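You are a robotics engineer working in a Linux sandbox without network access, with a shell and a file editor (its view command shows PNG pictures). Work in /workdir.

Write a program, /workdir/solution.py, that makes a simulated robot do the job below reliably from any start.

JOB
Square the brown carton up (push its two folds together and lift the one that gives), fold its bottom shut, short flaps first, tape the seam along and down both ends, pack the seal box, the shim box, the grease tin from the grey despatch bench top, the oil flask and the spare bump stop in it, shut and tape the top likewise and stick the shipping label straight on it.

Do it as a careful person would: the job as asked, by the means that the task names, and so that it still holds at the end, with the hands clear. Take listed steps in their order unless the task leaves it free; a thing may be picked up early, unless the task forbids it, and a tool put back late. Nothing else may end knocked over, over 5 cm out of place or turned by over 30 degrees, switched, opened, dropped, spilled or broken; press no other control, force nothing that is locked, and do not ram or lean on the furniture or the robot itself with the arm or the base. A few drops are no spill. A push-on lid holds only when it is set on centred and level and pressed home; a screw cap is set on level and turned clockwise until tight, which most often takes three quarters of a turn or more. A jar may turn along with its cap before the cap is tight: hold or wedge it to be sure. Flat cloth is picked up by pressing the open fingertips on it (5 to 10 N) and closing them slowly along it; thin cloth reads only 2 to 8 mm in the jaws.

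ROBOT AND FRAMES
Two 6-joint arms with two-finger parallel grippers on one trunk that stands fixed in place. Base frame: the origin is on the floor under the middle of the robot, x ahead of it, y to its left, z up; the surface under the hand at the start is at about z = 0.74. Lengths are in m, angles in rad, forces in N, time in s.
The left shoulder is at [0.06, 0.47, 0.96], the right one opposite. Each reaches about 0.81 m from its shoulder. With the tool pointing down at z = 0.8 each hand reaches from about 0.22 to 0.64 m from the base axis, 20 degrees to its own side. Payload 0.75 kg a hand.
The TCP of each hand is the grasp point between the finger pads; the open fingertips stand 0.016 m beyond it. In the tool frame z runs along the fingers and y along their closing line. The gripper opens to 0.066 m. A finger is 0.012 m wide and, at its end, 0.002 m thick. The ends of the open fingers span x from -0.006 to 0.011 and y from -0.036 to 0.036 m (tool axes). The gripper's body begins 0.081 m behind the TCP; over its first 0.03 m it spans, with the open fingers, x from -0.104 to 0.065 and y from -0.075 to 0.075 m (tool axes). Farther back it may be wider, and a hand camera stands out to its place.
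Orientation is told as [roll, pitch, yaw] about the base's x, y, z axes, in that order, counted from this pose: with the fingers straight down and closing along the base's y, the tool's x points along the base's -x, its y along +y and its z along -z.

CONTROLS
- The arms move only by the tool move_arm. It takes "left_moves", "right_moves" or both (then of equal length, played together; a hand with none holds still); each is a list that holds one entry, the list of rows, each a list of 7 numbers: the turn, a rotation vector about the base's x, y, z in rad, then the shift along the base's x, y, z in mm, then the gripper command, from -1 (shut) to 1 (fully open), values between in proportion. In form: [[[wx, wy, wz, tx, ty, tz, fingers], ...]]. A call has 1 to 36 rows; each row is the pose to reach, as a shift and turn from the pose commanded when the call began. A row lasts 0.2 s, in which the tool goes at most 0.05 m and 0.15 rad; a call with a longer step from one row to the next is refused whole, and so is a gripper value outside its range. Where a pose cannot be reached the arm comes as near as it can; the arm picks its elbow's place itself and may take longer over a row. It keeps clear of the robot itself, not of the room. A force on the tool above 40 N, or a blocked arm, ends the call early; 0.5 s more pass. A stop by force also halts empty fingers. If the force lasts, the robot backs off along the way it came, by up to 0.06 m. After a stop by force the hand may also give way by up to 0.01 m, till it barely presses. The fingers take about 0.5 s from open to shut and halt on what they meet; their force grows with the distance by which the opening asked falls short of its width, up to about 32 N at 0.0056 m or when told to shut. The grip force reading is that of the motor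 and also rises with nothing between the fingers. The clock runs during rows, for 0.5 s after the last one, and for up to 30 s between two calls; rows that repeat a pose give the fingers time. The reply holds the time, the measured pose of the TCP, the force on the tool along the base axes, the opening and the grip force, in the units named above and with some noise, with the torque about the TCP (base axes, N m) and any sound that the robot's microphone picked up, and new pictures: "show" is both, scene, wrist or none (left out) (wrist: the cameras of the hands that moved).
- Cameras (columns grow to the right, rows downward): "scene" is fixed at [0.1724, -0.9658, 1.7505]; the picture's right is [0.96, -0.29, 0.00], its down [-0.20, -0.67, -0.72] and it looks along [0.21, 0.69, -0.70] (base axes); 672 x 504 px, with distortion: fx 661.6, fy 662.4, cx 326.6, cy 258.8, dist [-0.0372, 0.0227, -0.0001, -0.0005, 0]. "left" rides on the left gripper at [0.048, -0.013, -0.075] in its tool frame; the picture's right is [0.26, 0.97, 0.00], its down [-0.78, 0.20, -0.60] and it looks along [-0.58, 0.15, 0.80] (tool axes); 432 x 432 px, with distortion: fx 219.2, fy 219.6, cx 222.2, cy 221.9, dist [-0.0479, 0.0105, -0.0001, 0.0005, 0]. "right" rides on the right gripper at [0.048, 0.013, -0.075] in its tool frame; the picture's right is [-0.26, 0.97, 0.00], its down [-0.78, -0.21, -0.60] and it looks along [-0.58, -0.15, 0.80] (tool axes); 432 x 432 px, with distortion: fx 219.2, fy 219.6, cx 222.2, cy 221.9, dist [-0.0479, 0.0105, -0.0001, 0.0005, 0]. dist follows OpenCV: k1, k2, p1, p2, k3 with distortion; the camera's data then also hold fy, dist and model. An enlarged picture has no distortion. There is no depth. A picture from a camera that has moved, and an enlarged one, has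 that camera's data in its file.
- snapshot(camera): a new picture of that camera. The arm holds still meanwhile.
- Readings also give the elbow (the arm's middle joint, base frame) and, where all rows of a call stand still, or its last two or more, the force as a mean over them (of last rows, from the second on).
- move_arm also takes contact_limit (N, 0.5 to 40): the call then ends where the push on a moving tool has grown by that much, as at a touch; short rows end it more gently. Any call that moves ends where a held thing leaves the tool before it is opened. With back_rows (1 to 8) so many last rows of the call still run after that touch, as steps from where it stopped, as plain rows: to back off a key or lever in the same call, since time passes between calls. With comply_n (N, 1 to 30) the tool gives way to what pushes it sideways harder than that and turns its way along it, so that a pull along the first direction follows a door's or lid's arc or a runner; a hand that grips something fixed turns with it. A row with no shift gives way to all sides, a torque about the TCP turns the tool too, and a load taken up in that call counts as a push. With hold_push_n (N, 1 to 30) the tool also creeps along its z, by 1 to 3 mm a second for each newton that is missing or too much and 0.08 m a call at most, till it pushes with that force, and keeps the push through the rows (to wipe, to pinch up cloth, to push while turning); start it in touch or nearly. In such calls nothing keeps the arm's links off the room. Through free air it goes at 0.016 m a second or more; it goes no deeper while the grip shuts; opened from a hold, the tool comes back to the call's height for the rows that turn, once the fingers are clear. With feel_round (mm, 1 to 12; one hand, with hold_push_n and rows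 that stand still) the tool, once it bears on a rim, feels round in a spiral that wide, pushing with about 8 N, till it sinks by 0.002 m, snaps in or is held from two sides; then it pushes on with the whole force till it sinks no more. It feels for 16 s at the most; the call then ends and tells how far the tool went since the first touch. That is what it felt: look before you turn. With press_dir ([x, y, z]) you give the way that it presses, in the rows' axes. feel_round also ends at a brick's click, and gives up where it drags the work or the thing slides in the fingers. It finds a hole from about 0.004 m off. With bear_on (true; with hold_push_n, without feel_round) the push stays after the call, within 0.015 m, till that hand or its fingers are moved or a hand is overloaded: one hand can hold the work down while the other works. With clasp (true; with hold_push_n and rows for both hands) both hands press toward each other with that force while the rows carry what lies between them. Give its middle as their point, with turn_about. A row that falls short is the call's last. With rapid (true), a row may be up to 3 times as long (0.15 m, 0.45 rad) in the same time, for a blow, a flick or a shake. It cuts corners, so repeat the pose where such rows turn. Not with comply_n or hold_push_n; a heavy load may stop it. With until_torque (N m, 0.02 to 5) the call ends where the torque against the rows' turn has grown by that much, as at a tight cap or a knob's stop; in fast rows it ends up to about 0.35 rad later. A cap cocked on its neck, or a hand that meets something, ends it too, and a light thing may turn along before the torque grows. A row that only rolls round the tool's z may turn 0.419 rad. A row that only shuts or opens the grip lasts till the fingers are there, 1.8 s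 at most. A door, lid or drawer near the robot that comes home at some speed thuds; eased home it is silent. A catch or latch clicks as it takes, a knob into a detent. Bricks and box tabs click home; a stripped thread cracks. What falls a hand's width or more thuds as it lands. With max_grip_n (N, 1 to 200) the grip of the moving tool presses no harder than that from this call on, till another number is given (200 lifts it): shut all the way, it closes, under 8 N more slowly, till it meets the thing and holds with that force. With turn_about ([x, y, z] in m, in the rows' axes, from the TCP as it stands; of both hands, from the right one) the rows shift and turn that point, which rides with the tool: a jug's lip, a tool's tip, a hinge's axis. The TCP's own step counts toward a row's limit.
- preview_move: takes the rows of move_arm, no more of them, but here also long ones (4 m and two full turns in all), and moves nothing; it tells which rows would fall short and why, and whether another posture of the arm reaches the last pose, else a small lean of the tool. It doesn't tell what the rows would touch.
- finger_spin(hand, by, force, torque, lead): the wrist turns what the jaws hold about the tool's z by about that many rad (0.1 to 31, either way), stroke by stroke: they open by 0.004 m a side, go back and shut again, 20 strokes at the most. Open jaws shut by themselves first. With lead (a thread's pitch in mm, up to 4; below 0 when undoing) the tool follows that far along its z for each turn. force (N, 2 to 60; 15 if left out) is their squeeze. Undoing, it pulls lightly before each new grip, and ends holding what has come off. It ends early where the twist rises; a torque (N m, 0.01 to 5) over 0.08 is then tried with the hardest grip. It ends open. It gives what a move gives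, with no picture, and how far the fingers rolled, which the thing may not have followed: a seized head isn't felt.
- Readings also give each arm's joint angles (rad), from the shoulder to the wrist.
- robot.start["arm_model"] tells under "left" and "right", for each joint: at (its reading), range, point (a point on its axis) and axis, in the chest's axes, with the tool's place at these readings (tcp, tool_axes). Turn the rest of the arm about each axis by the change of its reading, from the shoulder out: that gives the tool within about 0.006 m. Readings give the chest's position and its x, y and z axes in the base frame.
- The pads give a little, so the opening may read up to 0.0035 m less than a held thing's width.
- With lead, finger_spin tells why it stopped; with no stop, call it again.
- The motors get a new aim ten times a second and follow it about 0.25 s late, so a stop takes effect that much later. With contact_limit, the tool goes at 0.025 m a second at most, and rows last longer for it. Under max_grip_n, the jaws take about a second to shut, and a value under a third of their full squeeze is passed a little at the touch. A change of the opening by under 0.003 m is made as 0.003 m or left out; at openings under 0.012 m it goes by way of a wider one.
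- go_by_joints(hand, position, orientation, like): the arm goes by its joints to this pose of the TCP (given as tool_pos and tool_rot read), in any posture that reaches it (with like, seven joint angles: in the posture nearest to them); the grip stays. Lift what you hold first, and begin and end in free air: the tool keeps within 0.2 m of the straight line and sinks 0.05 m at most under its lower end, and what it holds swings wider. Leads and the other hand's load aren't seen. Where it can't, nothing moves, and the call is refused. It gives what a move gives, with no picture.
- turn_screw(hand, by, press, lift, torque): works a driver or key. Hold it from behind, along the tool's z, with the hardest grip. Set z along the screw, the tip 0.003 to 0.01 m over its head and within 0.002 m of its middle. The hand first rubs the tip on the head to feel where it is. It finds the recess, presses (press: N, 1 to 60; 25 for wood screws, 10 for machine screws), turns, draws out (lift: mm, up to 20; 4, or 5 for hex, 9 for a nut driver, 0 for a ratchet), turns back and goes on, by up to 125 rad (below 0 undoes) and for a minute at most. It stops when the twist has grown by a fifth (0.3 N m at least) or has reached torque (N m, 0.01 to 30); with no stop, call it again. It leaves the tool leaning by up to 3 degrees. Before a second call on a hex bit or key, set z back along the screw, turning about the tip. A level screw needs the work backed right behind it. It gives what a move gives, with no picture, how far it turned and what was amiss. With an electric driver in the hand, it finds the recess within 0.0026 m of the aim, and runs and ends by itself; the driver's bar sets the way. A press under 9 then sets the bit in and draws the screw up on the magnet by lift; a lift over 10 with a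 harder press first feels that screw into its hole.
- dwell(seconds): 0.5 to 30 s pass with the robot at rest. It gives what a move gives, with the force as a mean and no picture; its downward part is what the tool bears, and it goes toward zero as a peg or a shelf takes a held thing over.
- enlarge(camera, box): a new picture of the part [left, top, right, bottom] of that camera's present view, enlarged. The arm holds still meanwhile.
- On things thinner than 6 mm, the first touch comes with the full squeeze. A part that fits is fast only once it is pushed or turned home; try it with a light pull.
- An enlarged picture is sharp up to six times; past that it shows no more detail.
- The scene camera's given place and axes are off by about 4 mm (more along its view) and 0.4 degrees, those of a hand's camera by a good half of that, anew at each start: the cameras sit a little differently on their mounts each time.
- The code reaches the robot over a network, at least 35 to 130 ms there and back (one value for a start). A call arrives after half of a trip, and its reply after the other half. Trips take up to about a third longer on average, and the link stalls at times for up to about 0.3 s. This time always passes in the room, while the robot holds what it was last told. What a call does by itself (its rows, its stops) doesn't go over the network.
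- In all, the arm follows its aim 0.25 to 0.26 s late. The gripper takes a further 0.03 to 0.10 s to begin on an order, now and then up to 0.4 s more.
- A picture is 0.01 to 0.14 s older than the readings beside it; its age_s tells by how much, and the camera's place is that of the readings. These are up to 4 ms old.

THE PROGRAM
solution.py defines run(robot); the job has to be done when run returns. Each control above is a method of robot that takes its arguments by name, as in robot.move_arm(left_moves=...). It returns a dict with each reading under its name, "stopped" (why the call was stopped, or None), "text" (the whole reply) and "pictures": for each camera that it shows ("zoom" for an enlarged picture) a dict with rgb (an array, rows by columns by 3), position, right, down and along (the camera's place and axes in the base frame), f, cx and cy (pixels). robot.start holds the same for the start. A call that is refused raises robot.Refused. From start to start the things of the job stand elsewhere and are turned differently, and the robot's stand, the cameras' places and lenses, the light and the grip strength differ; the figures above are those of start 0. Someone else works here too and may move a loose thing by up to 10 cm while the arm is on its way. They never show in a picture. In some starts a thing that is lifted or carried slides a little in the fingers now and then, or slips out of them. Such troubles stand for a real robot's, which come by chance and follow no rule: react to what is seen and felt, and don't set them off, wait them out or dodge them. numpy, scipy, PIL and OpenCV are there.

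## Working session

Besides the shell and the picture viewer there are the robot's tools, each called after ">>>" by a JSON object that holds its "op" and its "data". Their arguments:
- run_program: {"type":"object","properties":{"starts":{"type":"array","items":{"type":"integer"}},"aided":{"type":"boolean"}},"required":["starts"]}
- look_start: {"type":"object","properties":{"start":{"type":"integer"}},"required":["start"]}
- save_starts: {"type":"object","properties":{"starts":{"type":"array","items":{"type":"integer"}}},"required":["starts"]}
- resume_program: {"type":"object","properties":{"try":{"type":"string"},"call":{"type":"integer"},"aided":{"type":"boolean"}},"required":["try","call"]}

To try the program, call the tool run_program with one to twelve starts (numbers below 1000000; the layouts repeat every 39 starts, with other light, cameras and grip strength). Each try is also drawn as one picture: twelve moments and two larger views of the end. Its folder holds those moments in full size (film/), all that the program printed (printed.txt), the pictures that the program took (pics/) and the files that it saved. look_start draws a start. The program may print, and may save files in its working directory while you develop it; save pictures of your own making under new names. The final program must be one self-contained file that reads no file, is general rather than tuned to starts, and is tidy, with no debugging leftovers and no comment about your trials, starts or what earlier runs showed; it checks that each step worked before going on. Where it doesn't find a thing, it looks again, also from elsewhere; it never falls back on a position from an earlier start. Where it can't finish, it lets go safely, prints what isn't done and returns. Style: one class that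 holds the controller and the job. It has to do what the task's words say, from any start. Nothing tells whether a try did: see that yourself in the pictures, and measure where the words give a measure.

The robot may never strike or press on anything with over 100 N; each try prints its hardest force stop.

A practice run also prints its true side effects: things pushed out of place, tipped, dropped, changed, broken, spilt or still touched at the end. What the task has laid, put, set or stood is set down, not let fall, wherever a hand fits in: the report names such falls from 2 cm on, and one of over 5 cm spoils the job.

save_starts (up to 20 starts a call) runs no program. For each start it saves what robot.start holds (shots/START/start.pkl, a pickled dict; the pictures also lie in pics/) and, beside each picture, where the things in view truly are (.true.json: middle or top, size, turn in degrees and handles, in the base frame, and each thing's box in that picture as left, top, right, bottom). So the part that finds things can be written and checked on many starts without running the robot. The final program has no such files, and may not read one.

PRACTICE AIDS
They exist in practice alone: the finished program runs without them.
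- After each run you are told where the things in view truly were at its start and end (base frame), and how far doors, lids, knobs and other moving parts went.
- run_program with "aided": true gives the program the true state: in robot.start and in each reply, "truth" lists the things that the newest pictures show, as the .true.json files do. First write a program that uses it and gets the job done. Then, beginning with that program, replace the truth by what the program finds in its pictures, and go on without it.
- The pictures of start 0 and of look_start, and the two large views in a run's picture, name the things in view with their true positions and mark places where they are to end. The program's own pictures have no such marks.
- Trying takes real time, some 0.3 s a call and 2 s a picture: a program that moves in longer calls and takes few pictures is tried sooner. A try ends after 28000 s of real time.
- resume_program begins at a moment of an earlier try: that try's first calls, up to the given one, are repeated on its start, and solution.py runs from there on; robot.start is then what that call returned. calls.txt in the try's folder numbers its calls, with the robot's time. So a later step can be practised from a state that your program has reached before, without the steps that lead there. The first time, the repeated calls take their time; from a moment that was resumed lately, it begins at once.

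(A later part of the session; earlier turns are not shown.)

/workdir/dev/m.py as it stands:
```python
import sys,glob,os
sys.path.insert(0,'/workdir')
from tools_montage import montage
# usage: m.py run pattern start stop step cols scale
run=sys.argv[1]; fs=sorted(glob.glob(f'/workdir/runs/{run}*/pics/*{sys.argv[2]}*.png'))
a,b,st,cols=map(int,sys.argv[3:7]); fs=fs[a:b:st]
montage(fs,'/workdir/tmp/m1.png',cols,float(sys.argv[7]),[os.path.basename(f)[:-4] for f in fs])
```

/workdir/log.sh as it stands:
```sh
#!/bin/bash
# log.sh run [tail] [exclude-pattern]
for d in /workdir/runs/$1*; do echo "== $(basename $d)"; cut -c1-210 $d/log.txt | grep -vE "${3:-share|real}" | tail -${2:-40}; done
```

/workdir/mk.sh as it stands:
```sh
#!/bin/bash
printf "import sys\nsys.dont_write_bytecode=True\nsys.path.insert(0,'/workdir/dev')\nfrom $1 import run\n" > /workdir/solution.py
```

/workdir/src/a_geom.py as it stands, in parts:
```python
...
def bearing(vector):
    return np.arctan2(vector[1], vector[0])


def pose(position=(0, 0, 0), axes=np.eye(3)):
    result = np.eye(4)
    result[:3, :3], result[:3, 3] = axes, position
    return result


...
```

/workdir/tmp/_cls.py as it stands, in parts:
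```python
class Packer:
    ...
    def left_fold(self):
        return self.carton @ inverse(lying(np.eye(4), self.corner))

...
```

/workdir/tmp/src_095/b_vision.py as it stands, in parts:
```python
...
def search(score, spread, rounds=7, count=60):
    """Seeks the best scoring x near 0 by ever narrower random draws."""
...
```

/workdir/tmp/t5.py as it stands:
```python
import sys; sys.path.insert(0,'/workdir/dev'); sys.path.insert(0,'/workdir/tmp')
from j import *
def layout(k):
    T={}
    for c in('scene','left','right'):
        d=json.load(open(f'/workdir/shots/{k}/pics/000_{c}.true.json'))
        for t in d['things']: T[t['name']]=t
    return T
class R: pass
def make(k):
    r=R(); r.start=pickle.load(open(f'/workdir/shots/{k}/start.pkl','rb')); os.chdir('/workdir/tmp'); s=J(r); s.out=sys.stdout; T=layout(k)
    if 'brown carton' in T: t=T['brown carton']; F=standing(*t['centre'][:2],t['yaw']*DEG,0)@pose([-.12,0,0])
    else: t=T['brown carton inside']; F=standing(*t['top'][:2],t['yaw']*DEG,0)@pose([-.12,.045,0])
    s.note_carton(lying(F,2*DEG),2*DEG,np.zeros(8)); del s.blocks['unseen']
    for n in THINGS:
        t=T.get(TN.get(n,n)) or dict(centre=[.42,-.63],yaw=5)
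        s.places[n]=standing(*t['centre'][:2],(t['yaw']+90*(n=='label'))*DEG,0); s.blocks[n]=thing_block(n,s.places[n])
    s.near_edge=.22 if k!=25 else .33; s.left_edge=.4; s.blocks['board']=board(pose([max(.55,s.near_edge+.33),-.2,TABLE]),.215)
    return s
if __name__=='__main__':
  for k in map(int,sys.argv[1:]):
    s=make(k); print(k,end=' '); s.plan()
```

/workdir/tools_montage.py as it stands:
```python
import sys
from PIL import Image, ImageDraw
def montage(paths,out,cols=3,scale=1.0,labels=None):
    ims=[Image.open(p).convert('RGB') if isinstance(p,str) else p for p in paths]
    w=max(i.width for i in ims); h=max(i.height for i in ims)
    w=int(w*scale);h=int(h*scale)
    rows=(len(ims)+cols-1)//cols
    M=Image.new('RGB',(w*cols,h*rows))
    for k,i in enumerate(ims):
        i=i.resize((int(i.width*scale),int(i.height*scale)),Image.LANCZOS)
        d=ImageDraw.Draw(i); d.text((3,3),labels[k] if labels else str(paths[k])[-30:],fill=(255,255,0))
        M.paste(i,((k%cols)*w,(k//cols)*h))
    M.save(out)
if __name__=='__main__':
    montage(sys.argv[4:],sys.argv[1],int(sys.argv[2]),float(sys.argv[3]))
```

```bash
cd /workdir; cat src/b_vision.py; cat dev/lab.py
```

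```text
# ---------------------------------------------------------------- pictures


def arm_foot(hand, errors):
    return shifted(turned(np.eye(4), errors[6:9], shoulder(hand)), errors[9:12])


def true_pose(hand, errors, joints):
    """True tool pose for joint readings. Errors: six joint offsets, the arm's turn and shift, its camera's."""
    return arm_foot(hand, errors) @ forward(hand, joints + errors[:6])


def camera_pose(picture):
    left, _, right = np.linalg.svd(np.array([picture["right"], picture["down"], picture["along"]], float).T)
    return pose(picture["position"], left @ right)


def straighten(picture):
    """The picture's lens matrix and its colours, free of distortion."""
    lens = np.array([[picture["f"], 0, picture["cx"]], [0, picture["f"], picture["cy"]], [0, 0, 1]])
    rgb = picture["rgb"]
    if "dist" in picture:
        real = lens + np.diag([0, picture["fy"] - picture["f"], 0])
        rgb = cv2.undistort(rgb, real, np.array(picture["dist"], float), None, lens)
    return lens, cv2.GaussianBlur(rgb.astype(np.float32), (0, 0), 0.7)


def bench_colour(view, eye, rgb):
    """The colour of the grey bench in this view, or None if too little of it shows."""
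    pixels = np.round(project(view, eye, level_grid((0.25, -0.75), (0.53, 0.35), 0.006, TABLE).reshape(-1, 3)))
    columns, rows = pixels[((pixels >= 0) & (pixels < rgb.shape[1::-1])).all(axis=1)].astype(int).T
    colours = rgb[rows, columns]
    colours = colours[(colours.min(axis=1) > np.maximum(0.75 * colours.max(axis=1), 60)) & (colours[:, 2] > 0.95 * colours[:, 0])]
    if len(colours) < 200:
        return None
    return np.median(colours[colours[:, 1] > 0.7 * np.percentile(colours[:, 1], 80)], axis=0)


def band(value, low, high, soft):
    return np.clip(np.minimum(value - low, high - value) / soft + 0.5, 0, 1)


def colour_maps(rgb):
    """A map of each colour that matters, from a picture in which the bench is 1, 1, 1."""
    hue, saturation, value = np.moveaxis(cv2.cvtColor(rgb, cv2.COLOR_RGB2HSV), 2, 0)
    hue = (hue + 60) % 360 - 60
    maps = {name: band(hue, *hues, 5) * band(saturation, *saturations, 0.1) * band(value, dark, 9, 0.15)
            for name, (hues, saturations, dark) in COLOURS.items()}
    return dict(maps, value=value, saturation=saturation, warmth=rgb[..., 0] - rgb[..., 2], dark=band(value, -1, 0.6, 0.3),
                light=np.log(np.clip(cv2.morphologyEx(rgb.min(axis=2), cv2.MORPH_CLOSE, np.ones((5, 5))), 0.7, 1.5)))


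def level_grid(low, high, step, height):
    """Points on a level plane; rows run along x and columns along y."""
    return np.stack(np.meshgrid(*[np.arange(a, b, step) for a, b in zip(low, high)], [height], indexing="ij"), -1)[:, :, 0]


def project(view, eye, points):
    local = (np.asarray(points, float) - eye[:3, 3]) @ eye[:3, :3]
    return local[..., :2] / np.maximum(local[..., 2:], 1e-3) * view["lens"][0, 0] + view["lens"][:2, 2]


def sample(image, pixels):
    return map_coordinates(image, [pixels[..., 1], pixels[..., 0]], order=1)


def fill_hull(mask, pixels):
    cv2.fillConvexPoly(mask, cv2.convexHull(np.round(np.clip(pixels, -9000, 9000) * 16).astype(np.int32)), 1, shift=4)


def silhouette(view, eye, boxes):
    mask = np.zeros(view["value"].shape, np.uint8)
    for pixels in project(view, eye, corners(boxes)):
        fill_hull(mask, pixels)
    return mask


def box_points(boxes, which, spots):
    middles, turns, halves = boxes
    return middles[which] + np.einsum("ni,nij->nj", spots * halves[which], turns[which])


def outline(view, eye, boxes):
    """Points on the boxes' edges that lie on their common outline: boxes, spots, pixels and normals."""
    which, spots, runs = [], [], []
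    for k, half in enumerate(boxes[2]):
        for axis in np.nonzero(half > 0.004)[0]:
            steps = (np.arange(int(half[axis] / 0.005) + 1) + 0.5) / (int(half[axis] / 0.005) + 1) * 2 - 1
            for corner in CUBE[CUBE[:, axis] > 0]:
                spots.append(np.where(np.arange(3) == axis, steps[:, None], corner))
                which += [k] * len(steps)
                runs += [boxes[1][k, axis]] * len(steps)
    which, spots, runs = np.array(which), np.concatenate(spots), np.array(runs)
    points = box_points(boxes, which, spots)
    pixels = project(view, eye, points)
    normals = (project(view, eye, points + 1e-3 * runs) - pixels)[:, ::-1] * [1, -1]
    normals /= np.linalg.norm(normals, axis=1)[:, None] + 1e-9
    beyond = np.einsum("nci,ni->nc", project(view, eye, corners(boxes))[which] - pixels[:, None], normals)
    normals *= -np.sign(beyond.mean(axis=1))[:, None]
    keep = (np.minimum(beyond.max(axis=1), -beyond.min(axis=1)) < 0.01) & ((points - eye[:3, 3]) @ eye[:3, 2] > 0.03)
    mask = silhouette(view, eye, boxes).astype(np.float32)
    for off in (2, 4):
        keep &= sample(mask, pixels + off * normals) < 0.3
    keep &= sample(view["known"], pixels) > 0.99
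    return which[keep], spots[keep], pixels[keep], normals[keep]


def warm_edges(view, pixels, normals, reach):
    """How far along each normal, within reach, a warm colour ends; NaN where it does not."""
    steps = np.arange(-reach - 3, reach + 3.1, 0.5)
    line = pixels[:, None] + normals[:, None] * steps[:, None]
    warmth, known = sample(view["warmth"], line), sample(view["known"], line) > 0.99
    fall = warmth[:, 4:-8] - warmth[:, 8:-4]
    fall *= known[:, :-12] & known[:, 12:] & (warmth[:, :-12] > 0.1) & (warmth[:, 12:] < 0.5 * warmth[:, :-12])
    weighted = fall / np.maximum(warmth[:, :-12], 0.2) / (1 + 0.7 * (steps[6:-6] / reach) ** 2)
    best = np.clip(weighted.argmax(axis=1), 1, fall.shape[1] - 2)
    before, peak, after = (fall[np.arange(len(best)), best + k] for k in (-1, 0, 1))
    offset = steps[6:-6][best] + np.clip(0.25 * (before - after) / np.minimum(before - 2 * peak + after, -1e-6), -1, 1)
    return np.where((peak > 0.04) & (before > 0) & (after > 0), offset, np.nan)


def fit_outline(views, scene, spread, reaches, start=None):
    """Fits a warm coloured thing's outline to views. scene(x) gives its boxes and the cameras' poses.

    Returns x, whose parts lie about 0 by spread, and the share of the visible outline that fits.
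    """
    x, spread = np.zeros(len(spread)) if start is None else np.array(start, float), np.array(spread, float)
    for reach in reaches:
        (boxes, eyes), edges, count = scene(x), [], 0
        for view, eye in zip(views, eyes):
            which, spots, pixels, normals = outline(view, eye, boxes)
            scale = view["lens"][0, 0] / np.linalg.norm(boxes[0].mean(axis=0) - eye[:3, 3])
            offsets = warm_edges(view, pixels, normals, max(2.0, round(reach * scale)))
            found = np.isfinite(offsets)
            edges.append((which[found], spots[found], (pixels + normals * offsets[:, None])[found], normals[found], scale))
            count += len(found)

        def misfit(guess):
            boxes, eyes = scene(guess)
            return np.concatenate([((project(view, eye, box_points(boxes, which, spots)) - pixels) * normals).sum(axis=1) / scale
                                   for view, eye, (which, spots, pixels, normals, scale) in zip(views, eyes, edges)])

        for _ in range(3):
            gaps = misfit(x)
            slopes = np.array([misfit(x + step) - gaps for step in np.diag(1e-3 * spread)]).T / 1e-3
            weights = 1 / (1 + (4 * gaps / reach) ** 2) / (0.6 * reach) ** 2
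            normal = slopes.T @ (weights[:, None] * slopes) + np.eye(len(x))
            x -= spread * np.linalg.solve(normal, slopes.T @ (weights * gaps) + x / spread)
    return x, np.sum(np.abs(misfit(x)) < 0.002) / max(count, 20)


def search(score, spread, rounds=7, count=60):
    """Seeks the best scoring x near 0 by ever narrower random draws."""
    chance, x, spread = np.random.default_rng(0), np.zeros(len(spread)), np.array(spread, float)
    for _ in range(rounds):
        draws = np.r_[[x], x + spread * chance.normal(size=(count, len(x)))]
        best = draws[np.argsort([-score(draw) for draw in draws])[:count // 6]]
        x, spread = best.mean(axis=0), 0.3 * spread + 0.7 * best.std(axis=0)
    return x


def fit_shape(views, eyes, boxes, colours, spread):
    """Finds x so that boxes(x) fit a thing of these colours in the views; gives x and the share of the outline that fits."""
    middle = boxes(np.zeros(len(spread)))[0].mean(axis=0)
    worth = [(sum(view[colour] for colour in colours) - 0.5) * view["known"] * np.sum(((eye[:3, 3] - middle) / view["lens"][0, 0]) ** 2)
             for view, eye in zip(views, eyes)]

    def cover(x):
        shape = boxes(x)
        return sum(cv2.sumElems(part * silhouette(view, eye, shape))[0] for view, eye, part in zip(views, eyes, worth))

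    return max((fit_outline(views, lambda x: (boxes(x), eyes), spread, (0.02, 0.01, 0.005, 0.003), start)
                for start in (None, search(cover, spread))), key=lambda fit: fit[1])


def camera_shift(views):
    """How far a hand's camera sits from its given place, judged by the open fingertips in its views."""
    value, mount = np.median([view["value"] for view in views], axis=0), np.mean([view["mount"] for view in views], axis=0)
    offsets = np.array([-4, -2, -1, 1, 2, 4])

    def contrast(shift):
        total = 0
        for side in (-1, 1):
            ends = project(views[0], shifted(mount, shift), FINGER_EDGES * [1, side, 1])
            for start, end in zip(ends, ends[1:]):
                across = offsets[:, None, None] * side * unit((end - start)[::-1] * [-1, 1])
                total += np.sum(sample(value, np.linspace(start, end, 12)[1:-1] + across).T / offsets)
        return total

    return search(contrast, [0.003] * 3, rounds=10)


def from_above(views, eyes, names, height, low, high, step):
    """The views' mean of each named map on a level plane, the plane's points and how well each is seen."""
    grid = level_grid(low, high, step, height)
    sums, total = np.zeros((len(names), *grid.shape[:2]), np.float32), np.zeros(grid.shape[:2], np.float32)
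    for view, eye in zip(views, eyes):
        pixels = project(view, eye, grid).astype(np.float32)
        distance = np.linalg.norm(grid - eye[:3, 3], axis=2)
        weight = cv2.remap(view["known"], pixels, None, cv2.INTER_LINEAR) * ((eye[2, 3] - height) / distance) ** 4
        weight *= np.minimum(view["lens"][0, 0] / distance / 1000, 1.5) ** 2
        sums += [weight * cv2.remap(view[name], pixels, None, cv2.INTER_LINEAR) for name in names]
        total += weight
    return dict(zip(names, sums / (total + 1e-4))), grid, total


def patch(shape, points):
    """Which points lie in a disc or a rectangle."""
    local = points - shape[:2]
    return np.linalg.norm(local, axis=-1) < shape[2] if len(shape) == 3 else (np.abs(local) < shape[2:]).all(axis=-1)


def match(maps, grid, pattern, angles):
    """The best place for a pattern in maps from above: its score and its frame."""
    step = grid[1, 0, 0] - grid[0, 0, 0]
    size = max(np.linalg.norm(shape[:2]) + np.linalg.norm(shape[2:]) for _, _, shape, *_ in pattern)
    line = step * np.arange(-int(size / step), int(size / step) + 1)
    best = -np.inf, None
    for angle in angles:
        points = np.stack(np.meshgrid(line, line, indexing="ij"), -1) @ rot(Z * angle)[:2, :2]
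        kernels = {}
        for name, weight, shape, *holes in pattern:
            part = patch(np.array(shape), points) & ~np.any([patch(np.array(hole), points) for hole in holes], axis=0)
            kernels[name] = kernels.get(name, 0) + weight * part / part.sum()
        score = sum(cv2.filter2D(maps[name], -1, kernel, borderType=cv2.BORDER_REPLICATE) for name, kernel in kernels.items())
        if score.max() > best[0]:
            best = score.max(), pose(grid[np.unravel_index(score.argmax(), score.shape)], rot(Z * angle))
    return best
"""dev wrapper round src/*: logging, truth, checkpoints"""
from scipy.optimize import least_squares
import glob,pickle,os,sys,json,time
for _f in sorted(glob.glob('/workdir/src/*.py')):
    if os.path.basename(_f)[0] in 'ab': exec(compile(open(_f).read(),_f,'exec'))
_fs=[f for f in sorted(glob.glob('/workdir/src/*.py')) if os.path.basename(f)[0] not in 'abz']
_t=''.join(open(f).read() for f in _fs); open('/workdir/tmp/_cls.py','w').write(_t); exec(compile(_t,'/workdir/tmp/_cls.py','exec'))
np.set_printoptions(precision=3,suppress=True,linewidth=200)
WALLS=('front','right','back','left')
NOSAVE=('robot','out','views','raw')
class Lab(Packer):
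    def __init__(s,robot,resume=None):
        s.robot=robot; s.out=open('log.txt','w'); s.views=[]
        if resume:
            s.__dict__.update(pickle.load(open(glob.glob(f'/workdir/runs/{resume[0]}*/ck_{resume[1]}.pkl')[0],'rb'))); s.state.update(robot.start); s.postures=[getattr(s,"carton",None)]; return
        super().__init__(robot); s.n=0; s.truth={}; s.true_flaps=np.zeros(8); s.take(robot.start)
    def dry(s): return 'Fake' in str(s.robot)
    def p(s,*a): print(f'[{s.n} {s.state.get("time_s"):.0f}]',*a,file=s.out,flush=True)
    def take(s,r):
        s.fresh={t['name'].replace('brown carton ','').replace('brown ',''):t for t in r.get('truth',[]) or []}; s.truth.update(s.fresh)
    def call(s,name,**k):
        r=super().call(name,**k); s.n+=1; s.take(r); s.raw=r
        ex=[l[:160] for l in r['text'].split('\n') if not l.startswith(('time_s','left_','right_','chest','left joints','right joints','taken','stops so')) and name!='enlarge']
        if ex: s.p('text',ex)
        return r
    def picture(s,camera,box=None):
        v=super().picture(camera,box); v['n']=s.n
        s.views.append(dict(n=s.n,camera=camera,box=box,picture=next(iter(s.raw['pictures'].values())),state={k:a for k,a in s.state.items() if k not in('pictures','text','truth')},truth=s.fresh,tag=getattr(s,'tag',''))); return v
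    def st(s,*a,hands=SIDE):
        s.p(*a,*[f"{h[0].upper()} {s.tool(h)[:3,3]} e{((s.tool(h)-s.goal[h])[:3,3]*1e3).round(0)} F{np.round(s.state[h+'_force']).astype(int)} o{s.state[h+'_opening']:.4f}" for h in hands])
    def true_carton(s):
        """frame with z to the bottom flaps, corner angle, flaps (bottom, top)"""
        T=s.truth; th=[T[w]['now'] if w!='back wall' else 180-T[w]['now'] for w in('left wall','right wall','back wall') if w in T]; th=np.mean(th)*DEG if th else np.pi/2
        names=['carton','right wall','back wall','left wall']+[f'{w} {e} flap' for e in('bottom','top') for w in WALLS]
        for k,n in enumerate(names[4:]):
            if n in T: s.true_flaps[k]=T[n]['now']*DEG
        M=carton_panels(np.eye(4),th,s.true_flaps)[0]; K=[k for k,n in enumerate(names) if n in T]
        if len(K)<3: return None,th,s.true_flaps
        A=M[K]; B=np.array([T[names[k]]['centre'] for k in K]); R=Rotation.align_vectors(B-B.mean(0),A-A.mean(0))[0].as_matrix()
        return pose(B.mean(0)-R@A.mean(0),R),th,s.true_flaps.copy()
    def tell(s,tag='',cams=('scene',)):
        if cams: s.truth={}
        for c in cams: s.picture(c)
        C,th,f=s.true_carton(); T=s.truth; fl=' '.join(e[0]+'['+' '.join(f"{T[f'{w} {e} flap']['now']:.0f}" if f'{w} {e} flap' in T else '?' for w in WALLS)+']' for e in('bottom','top'))
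        s.p(tag,*(() if C is None else ('TRUE',C[:3,3],f'{bearing(C[:3,0])/DEG:.1f}','z',C[:3,2].round(2))),f'th{th/DEG:.0f}',fl); return C,th,f
    def ck(s,name,*a):
        s.call('dwell',seconds=0.5); d={k:v for k,v in s.__dict__.items() if k not in NOSAVE}; d['state']={k:v for k,v in s.state.items() if k!='pictures'}
        pickle.dump(d,open(f'ck_{name}.pkl','wb')); s.p('CK',name,s.n,*a)
    def save(s): pickle.dump(dict(views=s.views,**{k:v for k,v in s.__dict__.items() if k in('errors','grey','mount','fold','carton','blocks','places')}),open('views.pkl','wb'))
class Replay(Lab):
    """offline access to the pictures of a run"""
    def __init__(s,run):
        s.dir=glob.glob(f'/workdir/runs/{run}')[0]; d=pickle.load(open(s.dir+'/views.pkl','rb')); s.saved=d.pop('views'); s.__dict__.update(d); s.n=0; s.out=sys.stdout; s.truth={}; s.true_flaps=np.zeros(8)
        for v in s.saved: s.truth.update(v['truth'])
    def call(s,name,**k): return dict(pictures={'x':s.cur['picture']})
    def get(s,v):
        s.cur=v; s.state=v['state']; w=Packer.picture(s,v['camera']); w.update(n=v['n'],raw=v,tag=v['tag'],level=s.grey[v['camera']]); return w
def rgb_of(view):
    p=view['raw']['picture']; L=view['lens']
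    return cv2.undistort(p['rgb'],L+np.diag([0,p['fy']-p['f'],0]),np.array(p['dist'],float),None,L) if 'dist' in p else p['rgb'].copy()
def sheet(ims,cols,path='/workdir/tmp/m1.png',scale=1.):
    ims=[cv2.resize(i,None,fx=scale,fy=scale,interpolation=cv2.INTER_AREA) for i in ims]
    h=max(i.shape[0] for i in ims); w=max(i.shape[1] for i in ims); M=np.zeros((h*-(-len(ims)//cols),w*cols,3),np.uint8)
    for k,i in enumerate(ims): M[k//cols*h:k//cols*h+i.shape[0],k%cols*w:k%cols*w+i.shape[1]]=i if i.ndim==3 else i[...,None]
    cv2.imwrite(path,M[...,::-1])
def overlay(s,view,boxes):
    im=rgb_of(view); im[view['known']<.5]=im[view['known']<.5]//2+np.uint8([0,0,70])
    if boxes is not None:
        w,sp,px,n=outline(view,s.eye(view),boxes); o=warm_edges(view,px,n,2.)
        for u,k in zip(px,o): cv2.circle(im,np.round(u).astype(int).tolist(),1,(0,255,0) if np.isfinite(k) else (255,0,255),-1)
    return im
```

```bash
cd /workdir; cat tmp/t27.py; cat tmp/t11.py; cat tmp/t30.py; cat tmp/lay.py; grep -h plan runs/100_start*/log.txt
```

```text
from t5 import *
P=pickle.load(open('plans.pkl','rb'))
ims=[]
for k in (4,5,7,10,13,17,18,29,37,16,25,12):
    s=make(k); im=np.full((300,520,3),235,np.uint8)
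    px=lambda p:np.int32(np.c_[(0.45-np.array(p)[...,1])*400,(0.8-np.array(p)[...,0])*400])
    def rect(F,h,c,t=1): cv2.polylines(im,[px(apply(F,[[a*h[0],b*h[1],0] for a,b in((1,1),(1,-1),(-1,-1),(-1,1))]))],True,c,t)
    for n in THINGS: rect(*s.blocks[n],(200,0,0) if n in('label','tape gun') else (0,120,0))
    rect(s.left_fold()@pose([.205,0,0]),[.205,.136],(150,100,30),2); rect(P[k][0]@pose([.205,0,0]),[.205,.136],(0,0,255))
    rect(P[k][1],[.1235,.0885],(200,0,200)); cv2.line(im,*px([[.183,.45],[.183,-.85]]).tolist(),(0,0,0))
    cv2.putText(im,f'{k} feeder {s.places["label"][:2,3].round(2)} gun {s.places["tape gun"][:2,3].round(2)}',(5,15),0,.45,(0,0,0)); ims.append(im)
sheet(ims,3,scale=.85)
from t5 import *
P={}
_bp=J.best_place
def bp(s,places,work):
    r=_bp(s,places,work); m,ra,mar=work(r); g={n:(block_gap(s.blocks[n],m)-ra).min() for n in ("label","tape gun","board","stand")}; n=min(g,key=g.get)
    s.info.append(f'({r[0,3]:.2f},{r[1,3]:.2f},{bearing(r[:,0])/DEG:.0f})'+(f' {n[:2]}{g[n]*1e3:.0f} m{mar:.2f}' if min(g[n],mar/7)<.0195 else '')); return r
J.best_place=bp
for k in (map(int,sys.argv[1:]) if sys.argv[1:] else range(39)):
    s=make(k); s.info=[]; t=time.time(); Packer.plan(s); print(k,' | '.join(s.info),f'{time.time()-t:.0f}s'); P[k]=(s.fold_place,s.work_place,s.pack_place,dict(s.blocks))
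if not sys.argv[1:]: pickle.dump(P,open('plans.pkl','wb'))
from t5 import *
r=R(); r.start=pickle.load(open('/workdir/shots/2/start.pkl','rb')); os.chdir('/workdir/tmp'); s=J(r,resume=('095_start2','short1')); s.out=sys.stdout
d=pickle.load(open('/workdir/runs/095_start2/ck_short1.pkl','rb')); s.state=d['state']
s.note_carton(standing(.34,-.079,-38*DEG,ON_FLAPS),np.pi/2,np.r_[SHUT,OPEN])
P=s.places['tape gun']; b=s.around('tape gun'); print(P[:3,3],bearing(P[:,0])/DEG,[(l,round(s.merit('right',P@gun_grasp(l),b),3)) for l in (40,35,30,25,20)])
del s.blocks['tape gun']; s.held['right']='tape gun',inverse(gun_grasp(53))
for l in (40,30):
    T=leaned('right',shifted(P@gun_grasp(l),.12*Z)); print(T[:3,3],s.posture('right',T))
    S=gun_frame(s.carton,-.17,.12,56)@gun_grasp(53); print(s.posture('right',S))
    s.goal['right']=S; s.aim['right']=s.posture('right',S)[0]; s.aim['left']=s.posture('left',shifted(beside_seam(s.carton,0),.08*Z))[0]
    for up in range(0,6):
        st=leaned('right',shifted(S,.05*up*Z)) if up else S; print(up,round(room('right',[S,st]),2),[round(s.clearance('right',q,s.aim['left'])*1e3) for q in np.linspace(s.posture('right',st)[0],s.posture('right',T)[0],15)])
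import sys; sys.path.insert(0,'/workdir/dev')
from cart import *
def layout(k):
    T={}
    for c in('scene','left','right'):
        d=json.load(open(f'/workdir/shots/{k}/pics/000_{c}.true.json'))
        for t in d['things']+d.get('others',[]): T[t['name']]=t
    return T
if __name__=='__main__':
    d=json.load(open('/workdir/shots/3/pics/000_scene.true.json')); print(d.keys(), [t['name'] for k in d if isinstance(d[k],list) for t in d[k] if isinstance(t,dict)])
    import collections; print(collections.Counter(n for k in range(39) for n in layout(k)))
[62 96] plan (0.37,0.08,-90) (0.38,-0.08,-38) (0.39,-0.03,-75) edges 0.28 0.40 fit [20, 20, 20]
[67 113] plan (0.35,-0.06,-98) (0.35,-0.14,-38) (0.33,-0.09,-69) edges 0.18 0.30 fit [-36, -1, -11]
[62 114] plan (0.39,0.10,-98) (0.37,-0.10,-38) (0.35,-0.05,-83) edges 0.20 0.50 fit [-8, 20, 20]
[62 93] plan (0.37,0.04,-90) (0.37,-0.10,-30) (0.36,-0.03,-83) edges 0.23 0.35 fit [20, 20, 20]
[62 102] plan (0.44,0.04,-82) (0.43,-0.06,-38) (0.44,0.01,-69) edges 0.33 0.35 fit [20, -3, 20]
[62 91] plan (0.39,0.06,-82) (0.38,-0.08,-38) (0.39,-0.03,-75) edges 0.28 0.35 fit [20, 20, 20]
[62 90] plan (0.37,-0.06,-98) (0.35,-0.12,-38) (0.33,-0.07,-83) edges 0.19 0.25 fit [-37, 2, 15]
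[62 93] plan (0.37,-0.02,-98) (0.37,-0.10,-38) (0.33,-0.05,-83) edges 0.20 0.36 fit [-11, 20, 17]
```

```bash
cd /workdir/tmp; cat t5.py; python3 - <<'E'
from t5 import *
for k in range(39):
    s=make(k); L=s.places['label']; G=s.places['tape gun']; F=s.left_fold()@pose([.205,0,0]); B=s.blocks['board'][0]
    print(k,'label',L[:2,3].round(2),round(bearing(L[:,0])/DEG),'gun',G[:2,3].round(2),round(bearing(G[:,0])/DEG),'carton',F[:2,3].round(2),round(bearing(F[:,0])/DEG),'edge',round(s.near_edge,2),round(s.left_edge,2))
E
```

```text
import sys; sys.path.insert(0,'/workdir/dev'); sys.path.insert(0,'/workdir/tmp')
from j import *
def layout(k):
    T={}
    for c in('scene','left','right'):
        d=json.load(open(f'/workdir/shots/{k}/pics/000_{c}.true.json'))
        for t in d['things']: T[t['name']]=t
    return T
class R: pass
def make(k):
    r=R(); r.start=pickle.load(open(f'/workdir/shots/{k}/start.pkl','rb')); os.chdir('/workdir/tmp'); s=J(r); s.out=sys.stdout; T=layout(k)
    if 'brown carton' in T: t=T['brown carton']; F=standing(*t['centre'][:2],t['yaw']*DEG,0)@pose([-.12,0,0])
    else: t=T['brown carton inside']; F=standing(*t['top'][:2],t['yaw']*DEG,0)@pose([-.12,.045,0])
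    s.note_carton(lying(F,2*DEG),2*DEG,np.zeros(8)); del s.blocks['unseen']
    for n in THINGS:
        t=T.get(TN.get(n,n)) or dict(centre=[.42,-.63],yaw=5)
        s.places[n]=standing(*t['centre'][:2],(t['yaw']+90*(n=='label'))*DEG,0); s.blocks[n]=thing_block(n,s.places[n])
    s.near_edge=.22 if k!=25 else .33; s.left_edge=.4; s.blocks['board']=board(pose([max(.55,s.near_edge+.33),-.2,TABLE]),.215)
    return s
if __name__=='__main__':
  for k in map(int,sys.argv[1:]):
    s=make(k); print(k,end=' '); s.plan()
0 label [0.64 0.11] 29 gun [ 0.42 -0.63] 5 carton [ 0.43 -0.23] -57 edge 0.22 0.4
1 label [0.62 0.14] 0 gun [ 0.42 -0.63] 5 carton [ 0.47 -0.2 ] -90 edge 0.22 0.4
2 label [0.62 0.12] 4 gun [ 0.42 -0.63] 5 carton [ 0.48 -0.24] -82 edge 0.22 0.4
3 label [0.67 0.11] -20 gun [ 0.42 -0.63] 5 carton [ 0.44 -0.28] -71 edge 0.22 0.4
4 label [ 0.52 -0.  ] 0 gun [ 0.42 -0.63] 5 carton [ 0.4  -0.39] -100 edge 0.22 0.4
5 label [0.54 0.04] 9 gun [ 0.42 -0.63] 5 carton [ 0.38 -0.31] -113 edge 0.22 0.4
6 label [0.59 0.05] 21 gun [ 0.42 -0.63] 5 carton [ 0.45 -0.32] -76 edge 0.22 0.4
7 label [0.52 0.1 ] -13 gun [ 0.42 -0.63] 5 carton [ 0.44 -0.21] -92 edge 0.22 0.4
8 label [0.59 0.04] -12 gun [ 0.42 -0.63] 5 carton [ 0.31 -0.23] -96 edge 0.22 0.4
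9 label [0.51 0.17] -9 gun [ 0.42 -0.63] 5 carton [ 0.39 -0.25] -63 edge 0.22 0.4
10 label [0.47 0.02] 15 gun [ 0.42 -0.63] 5 carton [ 0.35 -0.32] -80 edge 0.22 0.4
11 label [0.51 0.21] 6 gun [ 0.42 -0.63] 5 carton [ 0.35 -0.19] -73 edge 0.22 0.4
12 label [0.55 0.24] 18 gun [ 0.42 -0.63] 5 carton [ 0.37 -0.12] -109 edge 0.22 0.4
13 label [0.52 0.12] 11 gun [ 0.42 -0.63] 5 carton [ 0.39 -0.25] -85 edge 0.22 0.4
14 label [0.57 0.08] 0 gun [ 0.42 -0.63] 5 carton [ 0.37 -0.31] -84 edge 0.22 0.4
15 label [0.56 0.25] -12 gun [ 0.42 -0.63] 5 carton [ 0.33 -0.1 ] -106 edge 0.22 0.4
16 label [0.56 0.07] 16 gun [ 0.42 -0.69] 23 carton [ 0.31 -0.31] -72 edge 0.22 0.4
17 label [0.54 0.08] 6 gun [ 0.42 -0.63] 5 carton [ 0.45 -0.28] -73 edge 0.22 0.4
18 label [0.52 0.1 ] 0 gun [ 0.42 -0.63] 5 carton [ 0.37 -0.25] -90 edge 0.22 0.4
19 label [0.61 0.14] -10 gun [ 0.42 -0.63] 5 carton [ 0.45 -0.18] -68 edge 0.22 0.4
20 label [0.6  0.06] -9 gun [ 0.42 -0.63] 5 carton [ 0.41 -0.3 ] -64 edge 0.22 0.4
21 label [0.52 0.2 ] 0 gun [ 0.42 -0.63] 5 carton [ 0.37 -0.15] -90 edge 0.22 0.4
22 label [0.56 0.15] -16 gun [ 0.42 -0.63] 5 carton [ 0.45 -0.23] -77 edge 0.22 0.4
23 label [0.63 0.08] 24 gun [ 0.42 -0.63] 5 carton [ 0.43 -0.21] -65 edge 0.22 0.4
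24 label [0.69 0.15] -2 gun [ 0.42 -0.63] 5 carton [ 0.46 -0.23] -73 edge 0.22 0.4
25 label [0.67 0.16] 11 gun [ 0.42 -0.63] 5 carton [ 0.53 -0.25] -84 edge 0.33 0.4
26 label [0.59 0.05] 6 gun [ 0.42 -0.63] 5 carton [ 0.37 -0.27] -77 edge 0.22 0.4
27 label [0.57 0.15] 17 gun [ 0.42 -0.63] 5 carton [ 0.34 -0.22] -96 edge 0.22 0.4
28 label [0.57 0.14] 0 gun [ 0.42 -0.63] 5 carton [ 0.42 -0.2 ] -90 edge 0.22 0.4
29 label [0.52 0.1 ] 0 gun [ 0.42 -0.63] 5 carton [ 0.43 -0.27] -104 edge 0.22 0.4
30 label [0.57 0.14] 0 gun [ 0.42 -0.63] 5 carton [ 0.42 -0.22] -102 edge 0.22 0.4
31 label [0.59 0.22] 3 gun [ 0.42 -0.63] 5 carton [ 0.37 -0.12] -69 edge 0.22 0.4
32 label [0.63 0.1 ] 4 gun [ 0.42 -0.63] 5 carton [ 0.47 -0.29] -79 edge 0.22 0.4
33 label [0.59 0.07] 8 gun [ 0.42 -0.63] 5 carton [ 0.34 -0.29] -110 edge 0.22 0.4
34 label [0.57 0.1 ] 0 gun [ 0.42 -0.63] 5 carton [ 0.39 -0.29] -93 edge 0.22 0.4
35 label [0.61 0.12] -12 gun [ 0.42 -0.63] 5 carton [ 0.47 -0.29] -105 edge 0.22 0.4
36 label [0.57 0.2 ] 0 gun [ 0.42 -0.63] 5 carton [ 0.42 -0.15] -90 edge 0.22 0.4
37 label [0.54 0.08] -17 gun [ 0.42 -0.63] 5 carton [ 0.43 -0.25] -87 edge 0.22 0.4
38 label [0.62 0.09] 36 gun [ 0.42 -0.63] 5 carton [ 0.42 -0.21] -67 edge 0.22 0.4
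```

```bash
cd /workdir; ./log.sh 100_start7 200 'find|share|real|set_down' | cut -c1-190 | tail -48
```

```text
== 100_start7
[62 93] plan (0.37,-0.02,-98) (0.37,-0.10,-38) (0.33,-0.05,-83) edges 0.20 0.36 fit [-11, 20, 17]
[187 292] locate [ 0.363 -0.221] -98 err [ 0.  4. -1. -0.] moved [21.  2. -0.] th 2/2 [0 0 0 0] [0 0 0 0 0 0 0 0]
[199 310] locate [ 0.335 -0.227] -100 err [ 0.  3. -1. -0.] moved [11. -2. -2.] th 2/2 [1 0 0 0] [0 0 0 0 0 0 0 0]
[220 346] locate [ 0.306 -0.28 ] -89 err [ 1.  3. -1. -0.] moved [-30. -57.  11.] th 1/2 [1 0 0 0] [0 0 0 0 0 0 0 0]
[232 364] locate [ 0.34  -0.239] -101 err [ 1.  3. -1. -0.] moved [ -1. -16.  -3.] th 2/2 [1 0 0 0] [0 0 0 0 0 0 0 0]
[244 381] locate [ 0.337 -0.224] -100 err [ 0.  3. -1. -0.] moved [ -5. -14.  -4.] th 2/2 [2 0 0 0] [0 0 0 0 0 0 0 0]
[265 418] locate [ 0.304 -0.278] -87 err [ 0.  3. -1. -0.] moved [-34. -59.  13.] th 1/2 [2 1 1 1] [0 0 0 0 0 0 0 0]
[277 436] locate [ 0.343 -0.236] -100 err [ 0.  4. -1. -0.] moved [  1. -13.  -2.] th 2/2 [2 1 0 1] [0 0 0 0 0 0 0 0]
[289 454] locate [ 0.345 -0.228] -98 err [ 0.  4. -1. -0.] moved [  4. -16.  -2.] th 2/2 [3 1 0 1] [0 0 0 0 0 0 0 0]
[311 491] locate [ 0.321 -0.272] -89 err [ 0.  3. -1. -0.] moved [-24. -48.  10.] th 1/2 [3 1 0 1] [0 0 0 0 0 0 0 0]
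[323 509] locate [ 0.35  -0.238] -98 err [ 0.  3. -1. -0.] moved [  9. -15.   0.] th 2/2 [3 1 0 1] [0 0 0 0 0 0 0 0]
[328 520]   press_along 0.2738 L [ 0.365 -0.06   0.766] e[  9. -11.  -5.] F[-10  22  20] o0.0660 R [ 0.319 -0.336  0.769] e[ 5.  1. -2.] F[-10  -4  12] o0.0660
[335 526] locate [ 0.341 -0.218] -99 err [ 0.  4. -1. -0.] moved [ 7. -7. -1.] th 2/2 [3 1 0 1] [0 0 0 0 0 0 0 0]
[341 541] text stopped in row 8 (left hand): the arm was blocked (hand on something outside); the commanded pose is now the measured one
[341 541] RECOVER a move was stopped (stopped in row 8 (left hand): the arm was blocked (hand on something outside); the commanded pose is now the measured one) ['attempt', 'square', 'open_b
[341 541] L [ 0.373 -0.002  0.756] e[0. 0. 0.] F[ 4 -5  0] o0.0660 R [ 0.309 -0.433  0.771] e[0. 0. 0.] F[ 3 -2  0] o0.0660
[349 552] locate [ 0.336 -0.218] -99 err [-0.  4. -1. -0.] moved [-6.  0.  0.] th 2/2 [5 5 0 1] [0 0 0 0 0 0 0 0]
[361 568] locate [ 0.341 -0.222] -98 err [ 1.  4. -1. -0.] moved [-1.  1. -0.] th 2/2 [5 5 0 0] [0 0 0 0 0 0 0 0]
[381 604] locate [ 0.314 -0.26 ] -92 err [-0.  3. -1. -0.] moved [-28. -42.   6.] th 2/2 [5 5 0 1] [1 0 0 0 0 0 0 0]
[393 622] locate [ 0.34  -0.238] -100 err [ 0.  4. -1. -0.] moved [ -1. -15.  -2.] th 2/2 [5 5 0 0] [0 0 0 0 0 0 0 0]
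[405 639] locate [ 0.343 -0.227] -98 err [ 0.  3. -1. -0.] moved [  1. -16.  -2.] th 2/2 [5 5 0 0] [0 0 0 0 0 0 0 0]
[411 652]   open_blank 0.4191 L [ 0.365 -0.012  0.755] e[22. 16.  3.] F[-10  26  11] o0.0652 R [ 0.311 -0.445  0.755] e[  2. -14.  -1.] F[  2 -14   3] o0.0660
[427 676] locate [ 0.352 -0.225] -98 err [-0.  3. -1. -0.] moved [ 9. -3. -0.] th 20/20 [5 6 0 0] [0 0 0 0 0 0 0 0]
[443 717] locate [ 0.373 -0.132] -98 err [-0.  2. -0. -0.] moved [ 9. 14.  1.] th 93/93 [3 4 0 0] [0 0 0 0 0 0 0 1]
[452 738] RECOVER the carton is not between the hands ['attempt', 'stand_up', 'carry', 'check']
[452 738] L [ 0.399 -0.026  0.909] e[10. -6.  4.] F[-8 12  7] o0.0660 R [ 0.378 -0.259  0.897] e[5. 0. 3.] F[-3 -5  6] o0.0000
[457 751] text heard: thud
[475 766] locate [ 0.373 -0.132] -98 err [  28. -161.  -35.   48.] moved [0. 0. 0.] th 93/73 [3 4 0 0] [0 2 0 0 2 1 1 1]
[475 766] RECOVER the carton was not found in the shape that it should have ['attempt', 'recover', 'locate']
[475 766] L [0.398 0.05  1.064] e[-3. -1.  1.] F[ 12 -11   5] o0.0660 R [ 0.353 -0.328  1.053] e[ 0. -0. -0.] F[0 0 3] o0.0656
[496 789] locate [ 0.373 -0.132] -98 err [  28. -161.  -35.   48.] moved [0. 0. 0.] th 93/73 [3 4 0 0] [0 2 0 0 2 1 1 1]
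[496 789] RECOVER the carton was not found in the shape that it should have ['attempt', 'recover', 'locate']
[496 789] L [0.398 0.049 1.063] e[-2. -2. -1.] F[ 14 -12   6] o0.0660 R [ 0.356 -0.328  1.05 ] e[ 3.  0. -2.] F[1 0 4] o0.0656
[517 812] locate [ 0.373 -0.132] -98 err [  28. -161.  -35.   48.] moved [0. 0. 0.] th 93/73 [3 4 0 0] [0 2 0 0 2 1 1 1]
[517 812] RECOVER the carton was not found in the shape that it should have ['attempt', 'recover', 'locate']
[517 812] L [0.398 0.049 1.064] e[-3. -2.  1.] F[ 14 -14   5] o0.0660 R [ 0.353 -0.328  1.053] e[ 1. -0. -0.] F[2 0 3] o0.0656
```

```bash
cd /workdir; cat cfg.sh fl.sh sum.sh; ls runs | tail -60 | tr '\n' ' '; python3 - <<'E'
import glob,pickle,re,numpy as np
seen={}
for f in sorted(glob.glob('/workdir/runs/*/ck_survey.pkl')):
    k=int(re.search(r'start(\d+)',f).group(1))%39; seen[k]=f
print(sorted(seen))
E
./cfg.sh '{"resume":["100_start7","square"],"stop":"stand","fatal":1,"film":["carry"],"split":{"carry":1},"verbose":["stand"],"r":0.22}'
```

```text
#!/bin/bash
echo "$1" > /workdir/dev/cfg.json; /workdir/mk.sh j
#!/bin/bash
# fl.sh run [tail] : film lines joined with tips
grep -vE "share|real" /workdir/runs/$1*/log.txt | sed -E 's/^\[([0-9]+) [0-9]+\] +/\1 /; s/film TRUE//; s/ +/ /g; s/\[ /[/g; s/ \]/]/g; s/([0-9])\. /\1 /g; s/([0-9])\.\]/\1]/g' | awk '/ tips /{sub(/^[0-9]+ /,""); printf " %s",$0; next}{printf "\n%s",$0}END{print ""}' | cut -c1-${3:-190} | tail -${2:-40}
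#!/bin/bash
# sum.sh run : one block per start
for d in $(ls -d /workdir/runs/$1_* | sort -V); do echo -n "== $(basename $d) "; grep -hE "CK|RECOVER|TROUBLE|END|Error|tape \[|label [-0-9N]|plan" $d/log.txt | sed "s/'attempt', //; s/'//g" | cut -c1-${2:-150} | awk '/CK/{printf "%s:%s ",$4,$5; c=1; next}{if(c)print ""; c=0; print}'; echo; done | grep -v '^$'
058_start0 058_start3 059_start0 060_start0 061_start0 062_start0 063_start0 064_start0 065_start0 066_start0 067_start0 068_start0 069_start0 070_start0 071_start0 072_start0 073_start0 074_start0 075_start0 076_start0 077_start0 078_start0 079_start0 080_start0 081_start0 082_start0 083_start0 084_start0 085_start1 085_start13 085_start2 085_start9 086_start9 087_start9 088_start9 089_start9 090_start9 091_start9 092_start9 093_start9 095_start1 095_start10 095_start13 095_start2 095_start25 095_start4 095_start7 095_start9 096_start7 097_start7 098_start7 099_start9 100_start1 100_start10 100_start12 100_start2 100_start25 100_start3 100_start4 100_start7 [0, 1, 2, 3, 4, 7, 9, 10, 12, 13, 21, 25]
```

>>> {"op": "resume_program", "data": {"try": "100_start7", "call": 444, "aided": true}}

```text
start 7: the program ran to its end; ended at 743 s after 27 calls; force stops 0; side effects: w carton is still touched; w carton right is still touched; w carton back is still touched; w carton front top is still touched; picture: runs/101_start7/film.png
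truly, at the start (base frame, m): brown carton middle [0.444, -0.126, 0.742], turned -92.0 degrees; seal box middle [0.276, 0.214, 0.756], turned -94.0 degrees; brown carton inside top [0.399, -0.125, 0.828], turned -92.0 degrees; shim box middle [0.239, 0.03, 0.751], turned -119.0 degrees; grease tin middle [0.24, -0.174, 0.753], turned 69.0 degrees; oil flask middle [0.383, 0.125, 0.755], turned 79.0 degrees; spare bump stop middle [0.251, -0.049, 0.76], turned -81.0 degrees; shipping label middle [0.516, 0.103, 0.815], turned -103.0 degrees; brown carton back wall middle [0.439, -0.296, 0.752], turned to 178.0 degrees (shut 90.0, open 0.0); brown carton back bottom flap middle [0.346, -0.293, 0.752], turned to 0.0 degrees (shut 90.0, open 0.0); brown carton back top flap middle [0.533, -0.298, 0.752], turned to 0.0 degrees (shut 90.0, open 0.0); brown carton front bottom flap middle [0.35, -0.123, 0.742], turned to 0.0 degrees (shut 90.0, open 0.0); brown carton left wall middle [0.445, -0.091, 0.749], turned to 2.0 degrees (shut 90.0, open 0.0); label feeder middle [0.541, 0.098, 0.777], turned -103.0 degrees; brown carton left bottom flap middle [0.355, -0.088, 0.749], turned to 0.0 degrees (shut 90.0, open 0.0); brown carton front top flap middle [0.538, -0.129, 0.742], turned to 0.0 degrees (shut 90.0, open 0.0)
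truly, at the end (base frame, m): brown carton middle [0.227, -0.146, 0.883], turned -65.0 degrees; seal box middle [0.371, 0.297, 0.756], turned -169.0 degrees; brown carton inside top [0.307, -0.109, 0.924], turned -65.0 degrees; shim box middle [0.239, 0.134, 0.751], turned -146.0 degrees; grease tin middle [0.623, 0.311, 0.753], turned 131.0 degrees; oil flask middle [0.501, 0.3, 0.755], turned 157.0 degrees; spare bump stop middle [0.276, 0.298, 0.76], turned 96.0 degrees; shipping label middle [0.516, 0.103, 0.815], turned -103.0 degrees; brown carton right wall middle [0.365, -0.246, 0.879], turned to 71.2 degrees (shut 90.0, open 0.0); brown carton right bottom flap middle [0.368, -0.245, 0.969], turned to 0.4 degrees (shut 90.0, open 0.0); brown carton back wall middle [0.4, -0.126, 0.877], turned to 108.8 degrees (shut 90.0, open 0.0); brown carton right top flap middle [0.362, -0.247, 0.79], turned to 0.3 degrees (shut 90.0, open 0.0); brown carton back bottom flap middle [0.403, -0.124, 0.971], turned to -0.0 degrees (shut 90.0, open 0.0); brown carton left wall middle [0.262, -0.025, 0.88], turned to 71.2 degrees (shut 90.0, open 0.0); brown carton left bottom flap middle [0.265, -0.024, 0.97], turned to -0.2 degrees (shut 90.0, open 0.0); brown carton back top flap middle [0.396, -0.127, 0.783], turned to 0.3 degrees (shut 90.0, open 0.0)
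truly, parts that move: brown carton back wall turns from 90 (shut) to 0 (open) degrees: 178 at the start, 45 to 178 on the way, 108.8 at the end; brown carton back bottom flap turns from 90 (shut) to 0 (open) degrees: 0 at the start, 0 to 2.9 on the way, -0 at the end; brown carton back top flap turns from 90 (shut) to 0 (open) degrees: 0 at the start, 0 to 0.3 on the way, 0.3 at the end; brown carton front bottom flap turns from 90 (shut) to 0 (open) degrees: 0 at the start, 0 to 0.6 on the way, 0.5 at the end; brown carton left wall turns from 90 (shut) to 0 (open) degrees: 2 at the start, 2 to 135 on the way, 71.2 at the end; brown carton left bottom flap turns from 90 (shut) to 0 (open) degrees: 0 at the start, -0.3 to 0.1 on the way, -0.2 at the end; brown carton front top flap turns from 90 (shut) to 0 (open) degrees: 0 at the start, 0 to 0.4 on the way, 0.3 at the end; brown carton left top flap turns from 90 (shut) to 0 (open) degrees: 0 at the start, -0.1 to 0.6 on the way, 0.6 at the end
```

```bash
cd /workdir; ./fl.sh 101 50 230; python3 dev/m.py 101 zoom 0 16 1 4 0.55
```

```text
447 carry 0.2695 L [0.376 0.021 0.858] e[-0 -1 1] F[-6 6 5] o0.0660 R [0.334 -0.277 0.856] e[-1 1 -0] F[-3 0 2] o0.0000
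449 [0.373 -0.134 0.828] -97.8 z [-0.99 0.14 -0] th93 b[? 0 -0 -0] t[? 0 ? 1] tips [-139 29 20] [131 28 22]
450 carry 0.2542 L [0.375 0.014 0.854] e[-0 -1 -2] F[-6 5 5] o0.0660 R [0.335 -0.27 0.856] e[-1 -0 -0] F[-3 0 -1] o0.0000
451 [0.373 -0.134 0.828] -97.8 z [-0.99 0.14 -0] th93 b[? 0 -0 -0] t[? 0 ? 1] tips [-131 26 20] [124 28 22]
452 carry 0.2483 L [0.374 0.009 0.855] e[27 17 -3] F[-6 20 7] o0.0660 R [0.338 -0.269 0.856] e[9 -12 -1] F[-1 -13 0] o0.0000
453 [0.375 -0.136 0.829] -97.6 z [-0.99 0.13 -0] th90 b[? 0 -0 -0] t[? 0 ? 1] tips [-128 27 21] [121 27 22]
454 carry 0.2482 L [0.375 0.009 0.855] e[28 18 -3] F[3 8 3] o0.0660 R [0.335 -0.269 0.856] e[6 -12 -1] F[-2 -9 0] o0.0000
455 [0.374 -0.136 0.829] -98.1 z [-0.99 0.14 -0] th90 b[? 0 -0 -0] t[? 0 ? 1] tips [-128 27 21] [120 27 22]
456 carry 0.2481 L [0.37 0.009 0.871] e[24 18 -7] F[8 4 -9] o0.0660 R [0.335 -0.269 0.877] e[7 -12 1] F[3 -10 -9] o0.0000
457 [0.372 -0.136 0.847] -97.1 z [-0.99 0.12 -0] th89 b[? 0 -0 -0] t[? 0 0 1] tips [-127 27 22] [121 27 22]
458 carry 0.2483 L [0.38 0.008 0.906] e[27 20 -8] F[-1 13 -8] o0.0660 R [0.344 -0.27 0.913] e[7 -12 0] F[3 -13 -8] o0.0000
459 [0.374 -0.135 0.878] -97.8 z [-0.96 0.14 0.26] th88 b[? 0 -0 -0] t[? 0 ? 1] tips [-126 27 22] [122 27 22]
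460 carry 0.2483 L [0.387 0.006 0.933] e[26 19 -7] F[1 12 -8] o0.0660 R [0.352 -0.272 0.938] e[7 -14 0] F[-4 -11 -6] o0.0000
461 [0.372 -0.136 0.902] -97.5 z [-0.86 0.13 0.5] th88 b[? 0 -0 -0] t[? 0 ? 1] tips [-126 27 22] [122 28 21]
462 carry 0.2486 L [0.395 0.006 0.948] e[26 20 -6] F[0 11 -7] o0.0660 R [0.36 -0.273 0.95] e[8 -15 -1] F[-2 -10 -8] o0.0000
463 [0.371 -0.136 0.916] -97.3 z [-0.7 0.1 0.7] th88 b[? 0 -0 -0] t[? 0 ? 1] tips [-127 28 21] [122 27 20]
464 carry 0.2493 L [0.404 0.005 0.949] e[29 22 -6] F[1 12 -6] o0.0660 R [0.368 -0.274 0.95] e[7 -15 -1] F[-7 -11 1] o0.0000
465 [0.372 -0.136 0.919] -97.8 z [-0.5 0.08 0.86] th89 b[? 0 -0 -0] t[? 0 ? 1] tips [-128 28 21] [122 28 20]
466 carry 0.2492 L [0.411 0.005 0.938] e[29 23 -6] F[-7 18 3] o0.0660 R [0.373 -0.274 0.938] e[6 -15 -1] F[-8 -10 3] o0.0000
467 [0.37 -0.135 0.911] -98.1 z [-0.26 0.06 0.96] th90 b[? 0 -0 -0] t[? 0 ? 1] tips [-128 28 22] [122 28 19]
468 carry 0.2204 L [0.391 -0.014 0.918] e[2 6 -4] F[-10 7 1] o0.0660 R [0.371 -0.265 0.914] e[-1 -6 0] F[-6 0 4] o0.0000
469 [0.308 -0.133 0.884] -65.5 z [-0.05 -0.03 1] th78 b[? 0 -0 -0] t[? 0 0 ?] tips [-61 117 25] [133 13 33]
470 carry 0.2055 L [0.399 -0.024 0.909] e[10 -4 4] F[-8 12 6] o0.0660 R [0.378 -0.26 0.897] e[6 -1 4] F[-4 -3 6] o0.0000
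471 [0.314 -0.136 0.88] -64.8 z [0.03 0.01 1] th71 b[? 0 -0 -0] t[? 0 0 ?] tips [-52 115 28] [126 13 21]
471 RECOVER the carton is not between the hands ['attempt', 'stand_up', 'carry', 'check']
471 L [0.399 -0.024 0.909] e[10 -4 4] F[-8 12 6] o0.0660 R [0.378 -0.26 0.897] e[6 -1 4] F[-4 -3 6] o0.0000
```

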